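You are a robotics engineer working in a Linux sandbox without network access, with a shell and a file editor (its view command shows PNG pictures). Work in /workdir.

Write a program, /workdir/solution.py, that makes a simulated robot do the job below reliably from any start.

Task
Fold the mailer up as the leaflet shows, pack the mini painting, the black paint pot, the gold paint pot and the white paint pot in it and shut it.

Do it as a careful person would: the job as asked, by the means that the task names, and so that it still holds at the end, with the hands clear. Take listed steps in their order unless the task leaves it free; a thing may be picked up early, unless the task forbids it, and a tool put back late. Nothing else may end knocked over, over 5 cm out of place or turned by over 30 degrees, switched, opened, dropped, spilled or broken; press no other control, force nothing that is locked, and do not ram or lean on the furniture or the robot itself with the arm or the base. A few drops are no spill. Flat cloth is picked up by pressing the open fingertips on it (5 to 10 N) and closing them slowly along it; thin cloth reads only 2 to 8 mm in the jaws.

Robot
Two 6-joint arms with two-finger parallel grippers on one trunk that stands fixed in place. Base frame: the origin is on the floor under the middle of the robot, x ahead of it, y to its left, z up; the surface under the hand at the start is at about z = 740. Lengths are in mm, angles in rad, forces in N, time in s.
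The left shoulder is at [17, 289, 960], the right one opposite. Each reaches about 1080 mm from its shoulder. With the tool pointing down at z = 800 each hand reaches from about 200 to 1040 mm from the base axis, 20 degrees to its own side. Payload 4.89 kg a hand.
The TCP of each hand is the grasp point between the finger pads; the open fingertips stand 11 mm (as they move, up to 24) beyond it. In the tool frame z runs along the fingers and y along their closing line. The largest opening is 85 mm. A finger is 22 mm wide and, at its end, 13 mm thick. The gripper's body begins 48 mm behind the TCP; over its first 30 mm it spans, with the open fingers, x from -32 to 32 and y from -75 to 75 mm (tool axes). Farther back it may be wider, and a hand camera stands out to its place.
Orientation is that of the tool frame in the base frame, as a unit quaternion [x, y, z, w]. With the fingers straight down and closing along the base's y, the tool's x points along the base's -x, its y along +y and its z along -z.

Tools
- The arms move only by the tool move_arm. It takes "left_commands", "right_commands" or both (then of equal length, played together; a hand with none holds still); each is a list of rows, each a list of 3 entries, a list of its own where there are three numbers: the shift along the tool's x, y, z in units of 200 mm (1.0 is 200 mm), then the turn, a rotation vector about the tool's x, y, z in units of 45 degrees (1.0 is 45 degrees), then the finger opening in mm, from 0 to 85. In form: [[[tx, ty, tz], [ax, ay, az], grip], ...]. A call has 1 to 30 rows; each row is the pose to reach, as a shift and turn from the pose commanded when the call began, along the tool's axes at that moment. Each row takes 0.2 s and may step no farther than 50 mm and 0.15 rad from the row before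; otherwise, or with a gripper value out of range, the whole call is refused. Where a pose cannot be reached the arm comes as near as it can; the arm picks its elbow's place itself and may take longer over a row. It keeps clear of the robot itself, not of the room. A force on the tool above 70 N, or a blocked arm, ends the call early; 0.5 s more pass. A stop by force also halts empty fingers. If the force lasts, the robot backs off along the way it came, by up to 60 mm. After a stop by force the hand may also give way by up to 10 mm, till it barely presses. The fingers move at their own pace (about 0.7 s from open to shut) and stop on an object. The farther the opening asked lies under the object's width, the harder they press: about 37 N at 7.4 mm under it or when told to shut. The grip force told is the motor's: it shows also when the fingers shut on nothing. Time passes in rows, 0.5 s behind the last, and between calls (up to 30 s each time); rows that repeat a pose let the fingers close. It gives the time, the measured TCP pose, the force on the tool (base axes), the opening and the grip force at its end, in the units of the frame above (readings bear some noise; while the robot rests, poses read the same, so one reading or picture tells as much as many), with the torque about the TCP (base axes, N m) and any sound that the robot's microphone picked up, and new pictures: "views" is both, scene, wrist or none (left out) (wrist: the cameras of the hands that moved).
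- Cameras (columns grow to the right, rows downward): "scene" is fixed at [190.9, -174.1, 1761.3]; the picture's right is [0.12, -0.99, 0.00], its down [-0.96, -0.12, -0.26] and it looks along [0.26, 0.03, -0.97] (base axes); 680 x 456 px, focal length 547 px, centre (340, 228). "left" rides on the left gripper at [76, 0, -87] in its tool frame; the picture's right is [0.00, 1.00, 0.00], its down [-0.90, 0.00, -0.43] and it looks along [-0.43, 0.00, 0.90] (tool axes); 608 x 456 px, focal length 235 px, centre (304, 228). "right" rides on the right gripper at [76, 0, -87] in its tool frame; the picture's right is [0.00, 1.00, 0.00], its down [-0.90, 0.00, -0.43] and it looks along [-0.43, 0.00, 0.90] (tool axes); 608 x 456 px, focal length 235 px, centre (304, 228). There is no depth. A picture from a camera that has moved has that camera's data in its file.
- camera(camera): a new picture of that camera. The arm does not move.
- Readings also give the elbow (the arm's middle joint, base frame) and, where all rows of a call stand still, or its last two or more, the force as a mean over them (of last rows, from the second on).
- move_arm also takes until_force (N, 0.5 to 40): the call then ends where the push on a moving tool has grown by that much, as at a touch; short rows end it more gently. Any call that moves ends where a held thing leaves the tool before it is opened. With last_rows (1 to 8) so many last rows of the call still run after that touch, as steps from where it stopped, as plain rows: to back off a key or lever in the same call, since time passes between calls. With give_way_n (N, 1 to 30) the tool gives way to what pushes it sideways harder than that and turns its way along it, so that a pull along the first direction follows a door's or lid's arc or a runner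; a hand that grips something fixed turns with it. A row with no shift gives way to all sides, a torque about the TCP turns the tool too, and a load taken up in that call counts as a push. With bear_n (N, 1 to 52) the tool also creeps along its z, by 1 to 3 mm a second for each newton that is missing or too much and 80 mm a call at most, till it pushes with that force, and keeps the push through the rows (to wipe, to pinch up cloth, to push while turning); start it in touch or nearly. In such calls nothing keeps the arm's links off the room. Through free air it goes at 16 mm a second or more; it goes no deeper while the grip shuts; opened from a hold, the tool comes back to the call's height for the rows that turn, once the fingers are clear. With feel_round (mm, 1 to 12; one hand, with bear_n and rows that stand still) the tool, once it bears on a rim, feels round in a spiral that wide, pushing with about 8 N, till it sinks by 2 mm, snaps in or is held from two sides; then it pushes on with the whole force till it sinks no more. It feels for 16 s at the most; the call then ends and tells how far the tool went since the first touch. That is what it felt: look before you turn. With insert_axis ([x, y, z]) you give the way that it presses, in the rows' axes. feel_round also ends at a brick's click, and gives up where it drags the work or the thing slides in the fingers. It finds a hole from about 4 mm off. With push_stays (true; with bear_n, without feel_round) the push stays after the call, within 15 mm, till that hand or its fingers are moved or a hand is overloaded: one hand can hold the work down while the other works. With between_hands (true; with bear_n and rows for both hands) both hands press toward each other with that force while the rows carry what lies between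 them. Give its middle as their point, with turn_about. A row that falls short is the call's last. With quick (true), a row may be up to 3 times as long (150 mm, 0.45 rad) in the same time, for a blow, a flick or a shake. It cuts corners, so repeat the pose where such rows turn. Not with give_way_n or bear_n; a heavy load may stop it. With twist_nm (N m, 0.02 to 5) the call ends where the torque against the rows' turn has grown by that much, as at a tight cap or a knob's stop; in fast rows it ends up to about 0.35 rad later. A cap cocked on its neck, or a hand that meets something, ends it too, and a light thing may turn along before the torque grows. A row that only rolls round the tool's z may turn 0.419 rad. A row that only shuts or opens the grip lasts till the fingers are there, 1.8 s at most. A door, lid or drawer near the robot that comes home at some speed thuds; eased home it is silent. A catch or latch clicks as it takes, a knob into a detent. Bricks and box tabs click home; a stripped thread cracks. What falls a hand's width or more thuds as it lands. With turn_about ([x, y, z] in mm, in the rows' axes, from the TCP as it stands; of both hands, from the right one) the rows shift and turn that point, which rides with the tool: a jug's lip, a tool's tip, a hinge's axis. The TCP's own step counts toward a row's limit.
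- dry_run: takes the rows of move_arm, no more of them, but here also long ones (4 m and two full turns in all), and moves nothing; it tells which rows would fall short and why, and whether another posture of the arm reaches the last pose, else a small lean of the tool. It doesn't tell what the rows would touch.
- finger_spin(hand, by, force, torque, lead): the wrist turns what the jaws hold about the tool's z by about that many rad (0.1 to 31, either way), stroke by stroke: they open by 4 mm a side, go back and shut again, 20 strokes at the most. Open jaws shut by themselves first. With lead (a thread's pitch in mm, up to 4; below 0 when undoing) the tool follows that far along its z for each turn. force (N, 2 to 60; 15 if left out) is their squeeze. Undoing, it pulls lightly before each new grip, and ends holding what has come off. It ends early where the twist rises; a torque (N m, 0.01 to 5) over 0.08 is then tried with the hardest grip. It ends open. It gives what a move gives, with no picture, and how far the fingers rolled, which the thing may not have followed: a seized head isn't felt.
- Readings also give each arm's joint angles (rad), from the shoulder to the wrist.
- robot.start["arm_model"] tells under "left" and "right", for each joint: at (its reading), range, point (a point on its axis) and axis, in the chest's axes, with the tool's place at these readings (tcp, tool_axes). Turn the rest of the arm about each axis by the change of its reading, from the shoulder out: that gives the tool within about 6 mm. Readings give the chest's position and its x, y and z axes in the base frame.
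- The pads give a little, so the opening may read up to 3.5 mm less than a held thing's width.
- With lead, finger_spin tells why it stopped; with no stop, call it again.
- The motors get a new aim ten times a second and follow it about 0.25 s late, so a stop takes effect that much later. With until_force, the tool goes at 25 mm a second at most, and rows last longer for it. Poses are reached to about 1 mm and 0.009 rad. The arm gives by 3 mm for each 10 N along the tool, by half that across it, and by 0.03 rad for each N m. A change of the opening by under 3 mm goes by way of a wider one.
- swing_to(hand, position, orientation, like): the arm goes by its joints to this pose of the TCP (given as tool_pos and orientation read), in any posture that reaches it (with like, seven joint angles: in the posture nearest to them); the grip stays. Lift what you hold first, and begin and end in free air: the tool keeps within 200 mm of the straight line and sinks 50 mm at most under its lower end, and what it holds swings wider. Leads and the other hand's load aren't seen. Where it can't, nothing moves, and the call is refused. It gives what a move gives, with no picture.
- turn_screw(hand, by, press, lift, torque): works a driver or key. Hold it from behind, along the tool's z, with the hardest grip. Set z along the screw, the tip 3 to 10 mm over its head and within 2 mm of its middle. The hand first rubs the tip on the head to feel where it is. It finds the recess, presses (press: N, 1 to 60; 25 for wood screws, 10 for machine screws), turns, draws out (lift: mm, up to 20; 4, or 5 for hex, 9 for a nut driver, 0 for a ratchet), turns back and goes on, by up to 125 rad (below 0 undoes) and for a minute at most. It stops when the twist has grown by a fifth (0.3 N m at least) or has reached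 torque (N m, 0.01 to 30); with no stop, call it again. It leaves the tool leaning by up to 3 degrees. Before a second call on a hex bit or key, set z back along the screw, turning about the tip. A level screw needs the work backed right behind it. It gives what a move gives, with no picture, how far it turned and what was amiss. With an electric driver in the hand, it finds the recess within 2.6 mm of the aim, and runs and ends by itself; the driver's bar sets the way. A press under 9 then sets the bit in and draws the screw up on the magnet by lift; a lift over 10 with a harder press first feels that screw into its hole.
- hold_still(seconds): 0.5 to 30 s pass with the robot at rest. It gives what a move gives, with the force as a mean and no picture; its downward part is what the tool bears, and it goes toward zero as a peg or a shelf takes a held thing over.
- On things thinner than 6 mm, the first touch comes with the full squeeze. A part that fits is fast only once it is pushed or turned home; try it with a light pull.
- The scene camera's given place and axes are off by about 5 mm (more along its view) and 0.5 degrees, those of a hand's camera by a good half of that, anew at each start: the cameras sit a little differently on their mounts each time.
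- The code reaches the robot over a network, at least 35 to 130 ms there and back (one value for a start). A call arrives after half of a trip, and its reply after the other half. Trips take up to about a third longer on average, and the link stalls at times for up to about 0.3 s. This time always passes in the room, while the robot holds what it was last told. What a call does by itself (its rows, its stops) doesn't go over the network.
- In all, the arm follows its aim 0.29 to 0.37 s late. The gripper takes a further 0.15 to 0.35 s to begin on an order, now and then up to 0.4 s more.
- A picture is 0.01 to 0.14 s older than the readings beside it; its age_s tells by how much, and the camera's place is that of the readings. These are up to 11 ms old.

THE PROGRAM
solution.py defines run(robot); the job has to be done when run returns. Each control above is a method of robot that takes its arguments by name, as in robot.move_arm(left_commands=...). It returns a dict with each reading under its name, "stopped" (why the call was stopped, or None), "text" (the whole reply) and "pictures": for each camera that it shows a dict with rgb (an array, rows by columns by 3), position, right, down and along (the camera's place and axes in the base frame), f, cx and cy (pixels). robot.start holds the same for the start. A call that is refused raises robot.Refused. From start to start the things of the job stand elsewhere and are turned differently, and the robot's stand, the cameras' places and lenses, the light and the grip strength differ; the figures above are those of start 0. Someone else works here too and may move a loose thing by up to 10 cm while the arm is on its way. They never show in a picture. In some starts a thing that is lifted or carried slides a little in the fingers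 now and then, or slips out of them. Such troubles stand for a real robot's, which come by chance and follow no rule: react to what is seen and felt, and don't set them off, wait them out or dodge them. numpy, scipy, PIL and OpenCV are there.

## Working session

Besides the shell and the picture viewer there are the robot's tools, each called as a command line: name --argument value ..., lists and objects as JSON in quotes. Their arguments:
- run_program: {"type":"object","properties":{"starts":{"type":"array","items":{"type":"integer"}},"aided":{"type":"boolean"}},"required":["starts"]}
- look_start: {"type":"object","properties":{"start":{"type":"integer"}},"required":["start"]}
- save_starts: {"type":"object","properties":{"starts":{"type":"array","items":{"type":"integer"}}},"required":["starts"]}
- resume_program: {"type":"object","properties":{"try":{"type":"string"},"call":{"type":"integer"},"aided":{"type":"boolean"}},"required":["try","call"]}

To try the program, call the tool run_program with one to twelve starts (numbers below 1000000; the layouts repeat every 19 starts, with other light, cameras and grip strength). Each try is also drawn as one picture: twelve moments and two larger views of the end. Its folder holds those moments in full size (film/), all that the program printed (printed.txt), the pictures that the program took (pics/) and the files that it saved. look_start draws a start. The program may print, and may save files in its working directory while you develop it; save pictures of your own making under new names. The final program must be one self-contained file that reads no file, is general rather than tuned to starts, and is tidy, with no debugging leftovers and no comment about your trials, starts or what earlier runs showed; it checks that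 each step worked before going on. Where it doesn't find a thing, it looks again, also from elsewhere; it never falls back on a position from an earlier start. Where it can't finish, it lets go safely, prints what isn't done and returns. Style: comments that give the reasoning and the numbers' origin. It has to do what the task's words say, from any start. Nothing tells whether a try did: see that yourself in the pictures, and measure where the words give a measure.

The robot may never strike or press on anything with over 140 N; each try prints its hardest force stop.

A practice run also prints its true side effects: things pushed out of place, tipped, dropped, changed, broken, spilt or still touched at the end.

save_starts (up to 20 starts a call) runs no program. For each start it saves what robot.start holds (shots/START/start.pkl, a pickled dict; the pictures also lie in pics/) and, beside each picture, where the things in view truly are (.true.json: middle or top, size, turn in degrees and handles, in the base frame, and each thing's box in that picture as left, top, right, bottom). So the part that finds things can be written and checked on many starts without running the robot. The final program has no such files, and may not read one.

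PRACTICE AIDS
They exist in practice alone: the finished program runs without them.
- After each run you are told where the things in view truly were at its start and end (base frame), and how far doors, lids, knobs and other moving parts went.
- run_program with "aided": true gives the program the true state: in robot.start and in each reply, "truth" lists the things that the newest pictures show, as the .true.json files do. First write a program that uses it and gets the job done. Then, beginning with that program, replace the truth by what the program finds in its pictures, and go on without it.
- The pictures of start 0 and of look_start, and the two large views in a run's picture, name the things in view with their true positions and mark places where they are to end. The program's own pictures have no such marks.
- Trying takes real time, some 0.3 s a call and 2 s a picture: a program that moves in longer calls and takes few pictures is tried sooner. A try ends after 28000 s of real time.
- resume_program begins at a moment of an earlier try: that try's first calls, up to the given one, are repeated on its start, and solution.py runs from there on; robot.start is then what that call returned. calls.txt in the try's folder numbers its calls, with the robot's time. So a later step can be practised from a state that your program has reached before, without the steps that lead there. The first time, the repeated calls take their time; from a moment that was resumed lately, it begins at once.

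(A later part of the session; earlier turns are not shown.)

```bash
cd /workdir && ls && ls runs | tail -15 && wc -l src/*.py && cat src/a_motion.py
```

```text
__pycache__
dev
last.sh
mk.sh
old
pics
runs
shots
solution.py
src
start0
tmp
043_start57
044_start63
045_start0
046_start78
046_start79
046_start81
046_start83
046_start85
046_start86
046_start88
046_start89
046_start90
046_start92
046_start93
046_start94
  249 src/a_motion.py
  367 src/b_vision.py
  262 src/c_handling.py
  188 src/d_fold.py
  201 src/e_pack.py
   96 src/f_shut.py
 1363 total
import re
from contextlib import suppress
from functools import partial
from itertools import product

import cv2
import numpy as np
from scipy.spatial.distance import cdist
from scipy.spatial.transform import Rotation

HANDS = ("left", "right")
UP = np.array([0.0, 0.0, 1.0])
# Fingers straight down, camera on the +x side.
UPRIGHT = np.diag([1.0, -1.0, -1.0])
PAD_HALF_WIDTH = 11.0
PAD_THICKNESS = 8.0
ARM_BASES = {"left": np.array([60.0, 420.0, 960.0]), "right": np.array([60.0, -420.0, 960.0])}


class Trouble(Exception):
    """A step did not work and cannot be mended."""


def cos(deg):
    return np.cos(np.radians(deg))


def sin(deg):
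    return np.sin(np.radians(deg))


def heading(deg):
    return np.array([cos(deg), sin(deg), 0.0])


def turn(axis, deg):
    return Rotation.from_rotvec(np.radians(deg) * np.asarray(axis, float)).as_matrix()


def wrap(deg, period=360.0):
    return (deg + period / 2) % period - period / 2


def aim(camera, lean=0.0, toward=None):
    """Tool axes: camera on the side `camera` (a heading), the hand leaning by `lean` to `toward`."""
    toward = camera if toward is None else toward
    return turn(heading(toward + 90), lean) @ turn(UP, camera) @ UPRIGHT


def tip_reach(gap):
    """How far the fingertips stand beyond the TCP: they ride on 57.5 mm links, 11 mm open to 24 shut."""
    return np.sqrt(57.5 ** 2 - (gap / 2 - 5.7) ** 2) - 33.0


def split(axes):
    """A hand's axes as its lean (a level rotation vector) and its spin from the rest pose (degrees)."""
    body = -axes[:, 2]
    hinge = np.cross(UP, body)
    size = np.linalg.norm(hinge)
    lean = hinge / size * np.arctan2(size, body[2]) if size > 1e-9 else np.zeros(3)
    side = Rotation.from_rotvec(-lean).apply(axes[:, 0])
    return lean, wrap(np.degrees(np.arctan2(side[1], side[0])) - 180)


def blend(first, second, share):
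    """Axes between two others. The spin never crosses 180 degrees, where the wrist's range ends."""
    (lean0, spin0), (lean1, spin1) = split(first), split(second)
    lean = Rotation.from_rotvec(lean0 + share * (lean1 - lean0)).as_matrix()
    return lean @ turn(UP, 180 + spin0 + share * (spin1 - spin0)) @ UPRIGHT


class Pose:
    """A hand's TCP, tool axes and finger opening in the base frame."""

    def __init__(self, at, axes, grip):
        self.at, self.axes, self.grip = np.asarray(at, float), axes, float(grip)

    def shifted(self, by):
        return Pose(self.at + np.asarray(by, float), self.axes, self.grip)

    def raised(self, by):
        return self.shifted(by * UP)

    def swung(self, pivot, axis, deg):
        return Pose(pivot + turn(axis, deg) @ (self.at - pivot), turn(axis, deg) @ self.axes, self.grip)

    def gripping(self, grip):
        return Pose(self.at, self.axes, grip)

    @property
    def tip(self):
        return self.at + self.axes[:, 2] * tip_reach(self.grip)


class Frame:
    """A level frame on the table: origin and yaw (degrees) in the base frame."""

    def __init__(self, origin, yaw):
        self.origin, self.yaw = np.asarray(origin, float), float(yaw)
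        self.axes = turn(UP, yaw)

    def world(self, point):
        return self.origin + np.asarray(point, float) @ self.axes.T

    def local(self, point):
        return (np.asarray(point, float) - self.origin) @ self.axes

    def place(self, pose):
        return Pose(self.world(pose.at), self.axes @ pose.axes, pose.grip)

    def view(self, pose):
        return Pose(self.local(pose.at), self.axes.T @ pose.axes, pose.grip)

    def offset(self, other):
        """How far another frame is from this one: mm and degrees."""
        return np.linalg.norm((other.origin - self.origin)[:2]), abs(wrap(other.yaw - self.yaw))


def tips_at(point, axes, grip=0.0, gap=None, spot=(0.0, 0.0)):
    """The pose that puts the fingertips' middle (or `spot`, tool x and y from it) at `point`."""
    offset = np.array([spot[0], spot[1], tip_reach(grip if gap is None else gap)])
    return Pose(np.asarray(point, float) - axes @ offset, axes, grip)


def overreach(hand, pose):
    """How far a pose lies beyond the arm's reach (below 0: within it), and the level way away from the arm's base."""
    wrist = pose.at - 242 * pose.axes[:, 2] - ARM_BASES[hand]
    radius = np.linalg.norm(wrist[:2])
    out = np.r_[wrist[:2], 0] / radius
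    tilt = np.arctan2(pose.axes[:, 2] @ out, -pose.axes[2, 2])
    level = np.sqrt(805 ** 2 - (wrist[2] - 100 * np.sin(tilt)) ** 2) + 100 * np.cos(tilt)
    return radius - np.hypot(level, 134), out


def within_reach(hand, pose):
    excess, out = overreach(hand, pose)
    return pose.shifted(-max(0.0, excess) * out)


class Arms:
    """Turns lists of poses into move_arm rows and keeps track of the commanded poses."""

    def __init__(self, robot):
        self.robot = robot
        self.reply = robot.start
        self.sent = {hand: self.measured(hand) for hand in HANDS}
        self.adrift = set()
        self.clicks = 0

    def call(self, control, **arguments):
        reply = getattr(self.robot, control)(**arguments)
        self.clicks += reply["text"].count("click")
        return reply

    def gap(self, hand):
        return self.reply[hand + "_finger_gap"]

    def measured(self, hand):
        axes = Rotation.from_quat(self.reply[hand + "_orientation"]).as_matrix()
        return Pose(self.reply[hand + "_tool_pos"], axes, np.clip(self.gap(hand), 0, 85))

    def force(self, hand):
        return np.array(self.reply.get(hand + "_mean force", self.reply[hand + "_wrist_force"]))

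    @staticmethod
    def _steps(start, poses, step):
        """Rows of at most `step` mm and 0.14 rad (the limit is 0.15)."""
        rows = []
        for goal in poses:
            (lean0, spin0), (lean1, spin1) = split(start.axes), split(goal.axes)
            angle = np.hypot(np.linalg.norm(lean1 - lean0), np.radians(spin1 - spin0))
            count = max(1, int(np.ceil(max(np.linalg.norm(goal.at - start.at) / step, angle / 0.13) - 1e-6)))
            for k in range(1, count + 1):
                share = k / count
                rows.append(Pose(start.at + share * (goal.at - start.at),
                                 blend(start.axes, goal.axes, share), goal.grip))
            start = goal
        return rows

    def _commands(self, hand, rows):
        base = self.sent[hand]
        return [[(base.axes.T @ (row.at - base.at) / 200).tolist(),
                 (Rotation.from_matrix(base.axes.T @ row.axes).as_rotvec() / (np.pi / 4)).tolist(),
                 float(np.clip(row.grip, 0, 85))] for row in rows]

    @staticmethod
    def _row(why, count):
        """The number of the row in which a call stopped."""
        found = re.search(r"row (\d+)", why)
        return min(int(found.group(1)), count) if found else count

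    def _plan(self, ways, step, rest):
        plans = {hand: self._steps(self.sent[hand], poses, step) for hand, poses in ways.items()}
        count = max(len(rows) for rows in plans.values()) + rest
        return {hand: rows + rows[-1:] * (count - len(rows)) for hand, rows in plans.items()}

    def move(self, ways, step=45.0, rest=0, carrying=False, **options):
        """Plays {hand: poses} together, then `rest` still rows. Returns why it stopped early, or None."""
        plans = self._plan(ways, step, rest)
        while all(plans.values()):
            parts = {hand: rows[:30] for hand, rows in plans.items()}
            commands = {hand + "_commands": self._commands(hand, rows) for hand, rows in parts.items()}
            self.reply = self.call("move_arm", views="none", **commands, **options)
            why = self.reply["stopped"]
            short = [key for key in self.reply if "out of reach" in key]
            count = len(next(iter(parts.values())))
            row = self._row(why, count) if why else count
            left_over = {hand: plans[hand][row - 1:] if hand in plans else [self.sent[hand]] for hand in HANDS}
            for hand, (pose, *_) in left_over.items():
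                self.sent[hand] = pose
                # After a stop (both hands), or short of its goal, the robot takes the place it got to as its command.
                if why or any(key.startswith(hand) for key in short):
                    self.sent[hand] = self.measured(hand).gripping(pose.grip)
                    self.adrift.add(hand)
            if short:
                raise Trouble(f"{short[0]}: {self.reply[short[0]]}")
            if not why:
                plans = {hand: rows[30:] for hand, rows in plans.items()}
            elif "left the tool" in why and not carrying:
                # Open fingers that were pressed on the card read like a grip, so lifting them reads like a loss.
                plans = self._plan(left_over, 49.0, 0)
            elif "as was asked" in why:
                return why
            else:
                raise Trouble(why)
        return None

    def settle(self, hand):
        """After a stop the robot's command is known only to a few mm. A swing to the spot pins it down again."""
        pose = self.sent[hand]
        if hand in self.adrift:
            with suppress(self.robot.Refused):
                self.reply = self.call("swing_to", hand=hand, position=pose.at.tolist(), like=self.reply[hand + "_joint angles"],
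                                       orientation=Rotation.from_matrix(pose.axes).as_quat().tolist())
                self.adrift.remove(hand)

    def go(self, hand, *poses, **options):
        return self.move({hand: poses}, **options)

    def wait(self, seconds):
        self.reply = self.call("hold_still", seconds=seconds)

    def grip(self, hand, grip):
        return self.go(hand, self.sent[hand].gripping(grip))

    def over(self, hand, goal, height):
        """Poses that take a hand up to where its tips are at `height`, across, and down to `goal`."""
        highs = [pose.raised(max(0.0, height - pose.tip[2])) for pose in (self.sent[hand], goal)]
        return [within_reach(hand, pose) for pose in (*highs, goal)]
```

```bash
cd /workdir && cat src/b_vision.py
```

```text
TABLE = 740.0
CARD = 2.8
MID = CARD / 2
WALL_Y, LID_Y, FLAP_Y = 51.4, 106.5, 206.0
WING_X, EAR_X, SIDE_X, TOP_X, INNER_X = 79.5, 87.2, 90.6, 145.8, 152.6


def cut_out():
    """The flat mailer's panels: name -> (parent, a point of the crease, the crease's axis, outline)."""
    def whole(half):
        return half + [(-x, y) for x, y in half[::-1]]
    notch = [(10.5 * sin(a), 10.5 * cos(a) - 106.3) for a in (15, 45, 70, 90)]
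    corner = [(53 + 22 * cos(a), 233.3 + 22 * sin(a)) for a in (0, 30, 60, 90)]
    panels = {"floor": (None, None, None, whole([(SIDE_X, -WALL_Y), (SIDE_X, WALL_Y)])),
              "front": ("floor", (0, -WALL_Y), (-1, 0), whole(notch + [(EAR_X, -106.3), (EAR_X, -WALL_Y)])),
              "back": ("floor", (0, WALL_Y), (1, 0), whole([(EAR_X, WALL_Y), (EAR_X, LID_Y)])),
              "lid": ("back", (0, LID_Y), (1, 0), whole([(WING_X, LID_Y), (WING_X, FLAP_Y)])),
              "flap": ("lid", (0, FLAP_Y), (1, 0), whole([(75, FLAP_Y)] + corner))}
    ear = [(EAR_X, 54.7), (132, 54.7), (135, 58), (135, 88.8), (110, 103), (EAR_X, 104.5)]
    halves = {"front ear": ("front", EAR_X, [(x, -y) for x, y in ear[::-1]]),
              "back ear": ("back", EAR_X, ear),
              "outer": ("floor", SIDE_X, [(SIDE_X, -52.7), (TOP_X, -52.7), (TOP_X, 52.7), (SIDE_X, 52.7)]),
              "top": ("outer", TOP_X, [(TOP_X, -49), (INNER_X, -49), (INNER_X, 49), (TOP_X, 49)]),
              "inner": ("top", INNER_X, [(INNER_X, -49), (205.5, -45.7), (205.5, -9), (208.5, -8), (208.5, 8),
                                         (205.5, 9), (205.5, 45.7), (INNER_X, 49)]),
              "wing": ("lid", WING_X, [(WING_X, 110), (90, 112), (100, 118.5), (110, 129), (118, 140),
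                                       (125.5, 152), (125.5, 184), (WING_X, 200)])}
    for side in (1, -1):
        for name, (parent, crease, outline) in halves.items():
            panels[name, side] = (parent if parent in panels else (parent, side), (side * crease, 0), (0, -side),
                                  [(side * x, y) for x, y in outline[::side]])
    return panels


class Model:
    """The mailer as hinged panels, with points every 5 mm along the panels' edges."""
    CORNER = np.array([-215.0, -115.0])

    def __init__(self):
        self.panels = cut_out()
        self.names = list(self.panels)
        self.parent = np.array([self.names.index(panel[0] or "floor") for panel in self.panels.values()])
        self.chart = np.full((380, 430), -1, np.int32)
        rows = []
        for index, (*_, outline) in enumerate(self.panels.values()):
            outline = np.array(outline, float)
            cv2.fillPoly(self.chart, [np.rint(outline - self.CORNER).astype(np.int32)], index)
            for first, second in zip(outline, np.roll(outline, -1, 0)):
                length = np.linalg.norm(second - first)
                count = max(1, round(length / 5))
                rows += [[index, *(first + (second - first) * (k + 0.5) / count), *((second - first) / length)]
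                         for k in range(count)]
        rows = np.array(rows)
        owner, outward = rows[:, 0].astype(int), rows[:, [4, 3]] * [1, -1]
        beyond = self.panel_at(rows[:, 1:3] + 2 * outward)
        hinged = (beyond >= 0) & ((self.parent[beyond] == owner) | (self.parent[owner] == beyond))
        # A crease shows only as the rim of a face that looks up: the side walls' tops and the shut lid.
        rim = hinged & np.isin(owner, [self.names.index(name) for name in ("lid", ("top", 1), ("top", -1))])
        keep = ~hinged | rim
        self.owner, self.rim = owner[keep], rim[keep]
        self.flat = np.c_[rows[:, 1:3] + RIM * outward * rim[:, None], np.zeros(len(rows))][keep]
        self.outward = np.c_[outward, np.zeros(len(rows))][keep]

    def panel_at(self, points):
        column, row = np.rint(np.nan_to_num(points - self.CORNER).clip(0, [429, 379])).astype(int).T
        return self.chart[row, column]

    def of(self, *names):
        return np.isin(self.owner, [self.names.index(name) for name in names])

    def family(self, name):
        """Which of the edge points move with this crease."""
        members = {self.names.index(name)}
        for index, parent in enumerate(self.parent):
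            if index and parent in members:
                members.add(index)
        return np.isin(self.owner, list(members))

    def shape(self, state):
        """Each panel's turn and shift from the flat chart to the base frame. State: x, y, yaw and the creases."""
        turns, shifts = [turn(UP, state[2])], [np.array([state[0], state[1], TABLE + MID])]
        for angle, parent, (_, point, axis, _) in zip(state[3:], self.parent[1:], list(self.panels.values())[1:]):
            fold, point = turn([*axis, 0], angle), np.array([*point, 0.0])
            turns.append(turns[parent] @ fold)
            shifts.append(shifts[parent] + turns[parent] @ (point - fold @ point))
        return np.array(turns), np.array(shifts)

    def points(self, shape, faces):
        """The edge points on the inner (1) or outer (-1) face."""
        turns, shifts = shape
        return np.einsum("nij,nj->ni", turns[self.owner], self.flat + np.outer(faces, UP) * MID) + shifts[self.owner]

    def seen_from(self, state, eye):
        """For each edge point: its face toward the eye, its place, its edge's outward normal, and whether it shows."""
        turns, shifts = shape = self.shape(state)
        own = turns[self.owner]
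        faces = np.sign(np.einsum("ni,ni->n", own[:, :, 2], eye - shifts[self.owner]))
        points = self.points(shape, faces)
        outward = np.einsum("nij,nj->ni", own, self.outward)
        normal = np.cross(points - eye, np.cross(own[:, :, 2], outward))
        normal *= (np.sign(np.einsum("ni,ni->n", normal, outward)) / np.linalg.norm(normal, axis=1))[:, None]
        shows = ~self.rim | (own[:, 2, 2] < -0.9)
        # What lies tight against other card shows no edge: the ears and inner wall of a rolled side.
        for side in (1, -1):
            if state[3 + CREASES.index(("inner", side))] > 60:
                shows &= ~self.of(("inner", side), ("front ear", side), ("back ear", side))
        for index, (panel_turn, shift) in enumerate(zip(turns, shifts)):
            start, end = (eye - shift) @ panel_turn, (points - shift) @ panel_turn
            crosses = (start[2] * end[:, 2] < 0) & (self.owner != index)
            share = start[2] / np.where(crosses, start[2] - end[:, 2], 1.0)
            shows &= ~(crosses & (self.panel_at((start + share[:, None] * (end - start))[:, :2]) == index))
        return faces, points, normal, shows, np.abs(own[:, 2, 2]) < 0.8


RIM = 0.7
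MODEL = Model()
CREASES = MODEL.names[1:]


class View:
    """A picture with its camera's place. `mount` corrects that place: a shift (mm) and a turn (degrees)."""

    def __init__(self, camera, picture, mount, hands):
        self.camera, self.picture, self.rgb = camera, picture, np.asarray(picture["rgb"], np.float32)
        self.remount(mount)
        grey = cv2.GaussianBlur(self.rgb.mean(axis=2), (0, 0), 0.7)
        # Steps are taken in the logarithm, which light and exposure do not change.
        self.level = np.log(grey + 10)
        self.white = np.percentile(grey, 85)
        dark = cv2.erode((grey < 0.36 * self.white).astype(np.uint8), np.ones((5, 5)))
        for hand, side in product(hands, (1, -1)):
            corners = product((-PAD_HALF_WIDTH, PAD_HALF_WIDTH), side * (hand.grip / 2 + np.array([0, 8])), (-45, 0))
            finger = hand.tip + np.array(list(corners)) @ hand.axes.T
            if np.all((finger - self.eye) @ self.axes[2] > 20):
                cv2.fillConvexPoly(dark, cv2.convexHull(self.pixels(finger).astype(np.int32)), 1)
        self.free = 1 - cv2.dilate(dark, np.ones((13, 13))).astype(np.float32)
        warmth = np.log((self.rgb[..., 0] + 10) / (self.rgb[..., 2] + 10))
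        self.warmth = warmth - np.percentile(warmth[grey > 0.5 * self.white], 20)

    def remount(self, mount):
        axes = np.array([self.picture[key] for key in ("right", "down", "along")], float)
        self.eye = np.array(self.picture["position"], float) + mount[:3] @ axes
        self.axes = Rotation.from_rotvec(np.radians(mount[3:])).as_matrix() @ axes

    def pixels(self, points):
        ray = (points - self.eye) @ self.axes.T
        centre = np.array([self.picture["cx"], self.picture["cy"]]) - 0.5
        return centre + self.picture["f"] * ray[..., :2] / np.maximum(ray[..., 2:], 1e-3)

    @staticmethod
    def sample(image, pixels):
        pixels = np.clip(pixels, -99, 9999).astype(np.float32)
        return cv2.remap(image, pixels[..., 0], pixels[..., 1], cv2.INTER_LINEAR)

    def usable(self, pixels):
        """Which pixels are in the picture and not on a gripper, which is black."""
        inside = np.all((pixels > 5) & (pixels < np.array(self.level.shape[::-1]) - 6), axis=-1)
        return inside & (self.sample(self.free, pixels[None])[0] > 0.5)

    def steps(self, pixels, normals, reach, shaded):
        """Where along each normal (px) the picture turns darker, and how clearly (0 to 1)."""
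        offsets = np.arange(-reach - 1, reach + 1.01, 0.5)
        middle, along = pixels[:, None] + offsets[:, None] * normals[:, None], normals[:, None, ::-1] * [1, -1]
        profile = np.mean([self.sample(self.level, middle + k * along) for k in (-1.2, 0, 1.2)], axis=0)
        drop, offsets = profile[:, :-2] - profile[:, 2:], offsets[1:-1]
        drop = np.where(shaded[:, None], np.maximum(drop, -0.6 * drop), drop)
        before, peak, after = drop[:, :-2], drop[:, 1:-1], drop[:, 2:]
        clarity = np.clip((peak - 0.012) / 0.03, 0, 1) * (peak >= before) * (peak > after)
        merit = (clarity + clarity * np.minimum(peak, 0.15) * 5) * np.exp(-0.5 * (offsets[1:-1] / reach) ** 2)
        best = np.arange(len(pixels)), merit.argmax(axis=1)
        bend = np.maximum(2 * peak[best] - before[best] - after[best], 1e-6)
        return offsets[1:-1][best[1]] + np.clip(0.25 * (after[best] - before[best]) / bend, -0.3, 0.3), clarity[best]

    def edges(self, state, reach):
        """The model's edge points that show, with their faces, normals, pixels, and the steps found near them."""
        faces, points, normals, shows, standing = MODEL.seen_from(state, self.eye)
        pixels = self.pixels(points)
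        normals = (normals @ self.axes.T)[:, :2]
        normals /= np.linalg.norm(normals, axis=1, keepdims=True) + 1e-9
        offsets, clarity = self.steps(pixels, normals, reach, standing)
        return shows & self.usable(pixels), faces, normals, pixels, offsets, clarity

    def plan(self, image, middle, half, height, step):
        """The picture as seen from above on the level plane at `height`: rows along x, columns along y."""
        axis = np.arange(-half, half + step / 2, step)
        grid = np.stack(np.meshgrid(middle[0] + axis, middle[1] + axis, [height], indexing="ij"), -1)[:, :, 0]
        return self.sample(image, self.pixels(grid))


def agreement(views, state, which=True, reach=1.5):
    """How many of the model's edge points show, and how many of them lie on a step in the pictures."""
    shown = found = 0.0
    for view in views:
        shows, *_, clarity = view.edges(state, reach)
        shown, found = shown + np.sum(shows & which), found + clarity[shows & which].sum()
    return shown, found


def refine(views, state, slack, reaches=(7, 5, 3, 2, 2), mounts=None):
    """Draws the model onto the steps (Gauss-Newton). `slack` is how far each figure may stray from its first value.

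    With `mounts`, the cameras' corrections are fitted too, and changed in place.
    """
    cameras, size = list(mounts or ()), len(state)
    first = np.r_[state, np.zeros(6 * len(cameras))]
    slack = np.r_[slack, np.tile([3, 3, 3, 0.3, 0.3, 0.3], len(cameras))]
    values = np.concatenate([state] + [mounts[camera] for camera in cameras])

    def apply(values):
        for k, camera in enumerate(cameras):
            mounts[camera] = values[size + 6 * k:size + 6 * k + 6]
        for view in views if cameras else ():
            view.remount(mounts[view.camera])
        return MODEL.shape(values[:size])
    for reach in reaches:
        apply(values)
        found = [view.edges(values[:size], reach) for view in views]
        errors = np.concatenate([offsets[shows] for shows, *_, offsets, _ in found])
        weights = np.concatenate([clarity[shows] for shows, *_, clarity in found]) / (1 + (3 * errors / reach) ** 2)
        slopes = []
        for change in np.eye(len(values)) * 0.05:
            shape = apply(values + change)
            slopes.append(np.concatenate([
                np.sum((view.pixels(MODEL.points(shape, faces)) - pixels) * normals, axis=1)[shows] / 0.05
                for view, (shows, faces, normals, pixels, *_) in zip(views, found)]))
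        slopes = np.array(slopes)
        values = values + np.linalg.solve(slopes * weights @ slopes.T + np.diag(slack ** -2.0),
                                          slopes @ (weights * errors) + (first - values) / slack ** 2)
    apply(values)
    return values[:size]


def scan(views, state, crease, span):
    """The state with the crease at the angle, within `span` degrees, that the pictures support best."""
    index, moving = 3 + CREASES.index(crease), MODEL.family(crease)

    def bent(angle):
        return np.r_[state[:index], angle, state[index + 1:]]

    def merit(angle):
        total = 2 * np.exp(-((angle - state[index]) / 12) ** 2)
        for view in views:
            shows, _, _, pixels, _, clarity = view.edges(bent(angle), 1.5)
            # A step that another edge of the mailer explains is no evidence.
            apart = cdist(pixels[shows & moving], pixels[shows & ~moving]).min(axis=1, initial=99) > 3.5
            total += np.sum((clarity[shows & moving] - 0.45) * apart)
        return total
    return bent(max(np.arange(max(-16, state[index] - span), min(116, state[index] + span + 1), 2), key=merit))


def search(views, state, far, spin, count=4):
    """The likeliest places of the mailer within `far` mm and `spin` degrees, from views of the table's plane."""
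    step, half = 2.0, far + 330.0
    shifts = np.arange(-far, far + 1, 5.0)
    yaws = state[2] + np.arange(-spin, spin + 1, 3.0)
    merit = np.zeros((len(yaws), len(shifts), len(shifts)), np.float32)
    for view in views:
        level = cv2.GaussianBlur(view.plan(view.level, state, half, TABLE, step), (0, 0), 0.7)
        known = cv2.erode(view.plan(view.free, state, half, TABLE, step), np.ones((5, 5))) > 0.9
        along_x, along_y = np.gradient(level)
        maps = []
        for way in range(0, 360, 30):
            drop, across = -along_x * cos(way) - along_y * sin(way), along_x * sin(way) - along_y * cos(way)
            clarity = np.clip((drop - 1.5 * np.abs(across) - 0.01) / 0.02, 0, 1) * known
            maps.append(np.where(known, cv2.blur(cv2.dilate(clarity, np.ones((4, 4))), (3, 3)) - 0.35, 0))
        for k, yaw in enumerate(yaws):
            _, points, normals, shows, _ = MODEL.seen_from(np.r_[state[:2], yaw, state[3:]], view.eye)
            chosen = np.flatnonzero(shows & (points[:, 2] < TABLE + 65))[::2]
            for point, normal in zip(points[chosen], normals[chosen]):
                scale = (view.eye[2] - TABLE) / (view.eye[2] - point[2])
                spots = (view.eye + scale * (point - view.eye))[:2, None] - state[:2, None] + scale * shifts
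                rows, columns = np.rint((spots + half) / step).astype(int).clip(0, len(level) - 1)
                merit[k] += maps[round(np.degrees(np.arctan2(normal[1], normal[0])) / 30) % 12][rows][:, columns]
    places = []
    for _ in range(count):
        k, row, column = np.unravel_index(merit.argmax(), merit.shape)
        places.append(np.r_[state[0] + shifts[row], state[1] + shifts[column], yaws[k], state[3:]])
        merit[max(k - 2, 0):k + 3, max(row - 2, 0):row + 3, max(column - 2, 0):column + 3] = -np.inf
    return places


def table_edge(views, mailer):
    """The x of the table's front edge: the longest line along y, off the mailer, that the views put in one place."""
    step, half, merit = 2.0, 400, 0.0
    middle = mailer.origin[0] - half - 20, 50
    axis = np.arange(-half, half + step / 2, step)
    ground = np.stack(np.meshgrid(middle[0] + axis, middle[1] + axis, [TABLE], indexing="ij"), -1).reshape(-1, 3)
    bare = (MODEL.panel_at(mailer.local(ground)[:, :2]) < 0).reshape(len(axis), -1)
    for view in views:
        colour = np.log(view.plan(cv2.GaussianBlur(view.rgb, (0, 0), 0.7), middle, half, TABLE, step) + 10)
        along_x, along_y = (np.abs(slope).max(axis=2) for slope in np.gradient(cv2.blur(colour, (7, 1)), axis=(0, 1)))
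        known = cv2.erode(view.plan(view.free, middle, half, TABLE, step) * bare, np.ones((9, 9))) > 0.9
        line = np.clip((along_x - 2 * along_y - 0.008) / 0.02, 0, 1) * known
        merit += np.sqrt(cv2.dilate(line.astype(np.float32), np.ones((7, 1))).mean(axis=1))
    return middle[0] + axis[np.argmax(cv2.blur(merit, (1, 5)))]


class Good:
    """A thing to pack, known by its top face: `tone` weighs red, green and blue so that the face stands out."""

    def __init__(self, name, size, height, tone, shares):
        self.name, self.size, self.height, self.tone, self.shares = name, size, height, np.float32(tone), shares
        self.width, self.round = size[1], size[0] == size[1]
        self.frame = None

    def outline(self, yaw):
        """Points round the top face and their outward normals."""
        if self.round:
            normals = np.array([heading(a) for a in range(0, 360, 12)])
            return normals[:, :2] * self.width / 2, normals[:, :2]
        normals = np.repeat([heading(a) for a in range(0, 360, 90)], 7, axis=0)
        points = (normals + normals[:, [1, 0, 2]] * np.tile(np.linspace(-0.85, 0.85, 7), 4)[:, None]) * [*self.size, 0] / 2
        return (points @ turn(UP, yaw).T)[:, :2], (normals @ turn(UP, yaw).T)[:, :2]

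    def match(self, view, frame, far, yaws, step, straddle):
        """The best place of the top face within `far` mm of `frame`, and the share of its outline that shows."""
        inner, outer = round(far / step), round(48 / step)
        top, count = frame.origin[2] + self.height, 2 * inner + 1

        def plan(image):
            return view.plan(np.float32(image), frame.origin, (inner + outer) * step, top, step)

        def shifted(image, by):
            row, column = np.rint(np.divide(by, step)).astype(int) + outer
            return image[row:row + count, column:column + count]
        tone = plan(np.log(view.rgb + 10) @ self.tone)
        grey, warmth, inside = plan(view.rgb.mean(axis=2)) / view.white, plan(view.warmth), plan(np.ones_like(view.level))
        tone[inside < 0.99] = np.nan
        window = (round(0.7 * self.width / step),) * 2
        fits = np.ones((count, count), bool)
        kinds = {"dark": grey < 0.7, "warm": warmth > 0.2, "gold": warmth > 0.5, "pale": (grey > 0.65) & (warmth < 0.15)}
        for kind, share in self.shares.items():
            fits &= shifted(cv2.blur(np.float32(kinds[kind]), window), (0, 0)) >= share
        best = 0.0, frame
        for yaw in yaws:
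            steps = [shifted(tone, point - straddle * normal) - shifted(tone, point + straddle * normal)
                     for point, normal in zip(*self.outline(yaw))]
            merit = np.nan_to_num(np.tanh(np.array(steps) / 0.12)).clip(0).mean(axis=0) * fits
            row, column = np.unravel_index(merit.argmax(), merit.shape)
            if merit[row, column] > best[0]:
                best = merit[row, column], Frame(frame.origin + step * np.array([row - inner, column - inner, 0]), yaw)
        return best

    def find(self, views, frame, far):
        """Its frame (the middle of its foot) and the view that shows it best, or None."""
        rough = [self.match(view, frame, far, [0] if self.round else range(0, 180, 6), 2.0, 2.0) + (view,) for view in views]
        merit, frame, view = max(rough, key=lambda found: found[0])
        if merit < 0.78:
            return None
        return self.match(view, frame, 4, [0] if self.round else frame.yaw + np.arange(-5, 6), 0.5, 1.0)[1], view

    def on_board(self, view, frame):
        """Whether the ground round it is the brown board rather than the grey table."""
        ring = frame.origin + np.array([heading(a) for a in range(0, 360, 10)]) * (np.hypot(*self.size) / 2 + 4)
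        pixels = view.pixels(ring)
        usable = view.usable(pixels)
        return np.sum(usable & (view.sample(view.warmth, pixels[None])[0] > 0.17)) >= 0.3 * usable.sum()


def make_goods():
    """The shares are the least parts of a top face that are dark, golden and pale."""
    return [Good("mini painting", (50, 70), 17, (0.4, 0.3, 0.3), {"warm": 0.06, "pale": 0.15}),
            Good("black paint pot", (40, 40), 23, (-0.3, -0.3, -0.3), {"dark": 0.6}),
            Good("gold paint pot", (40, 40), 23, (1, 0, -1), {"gold": 0.6}),
            Good("white paint pot", (40, 40), 23, (0, 0, 1), {"pale": 0.7})]
```

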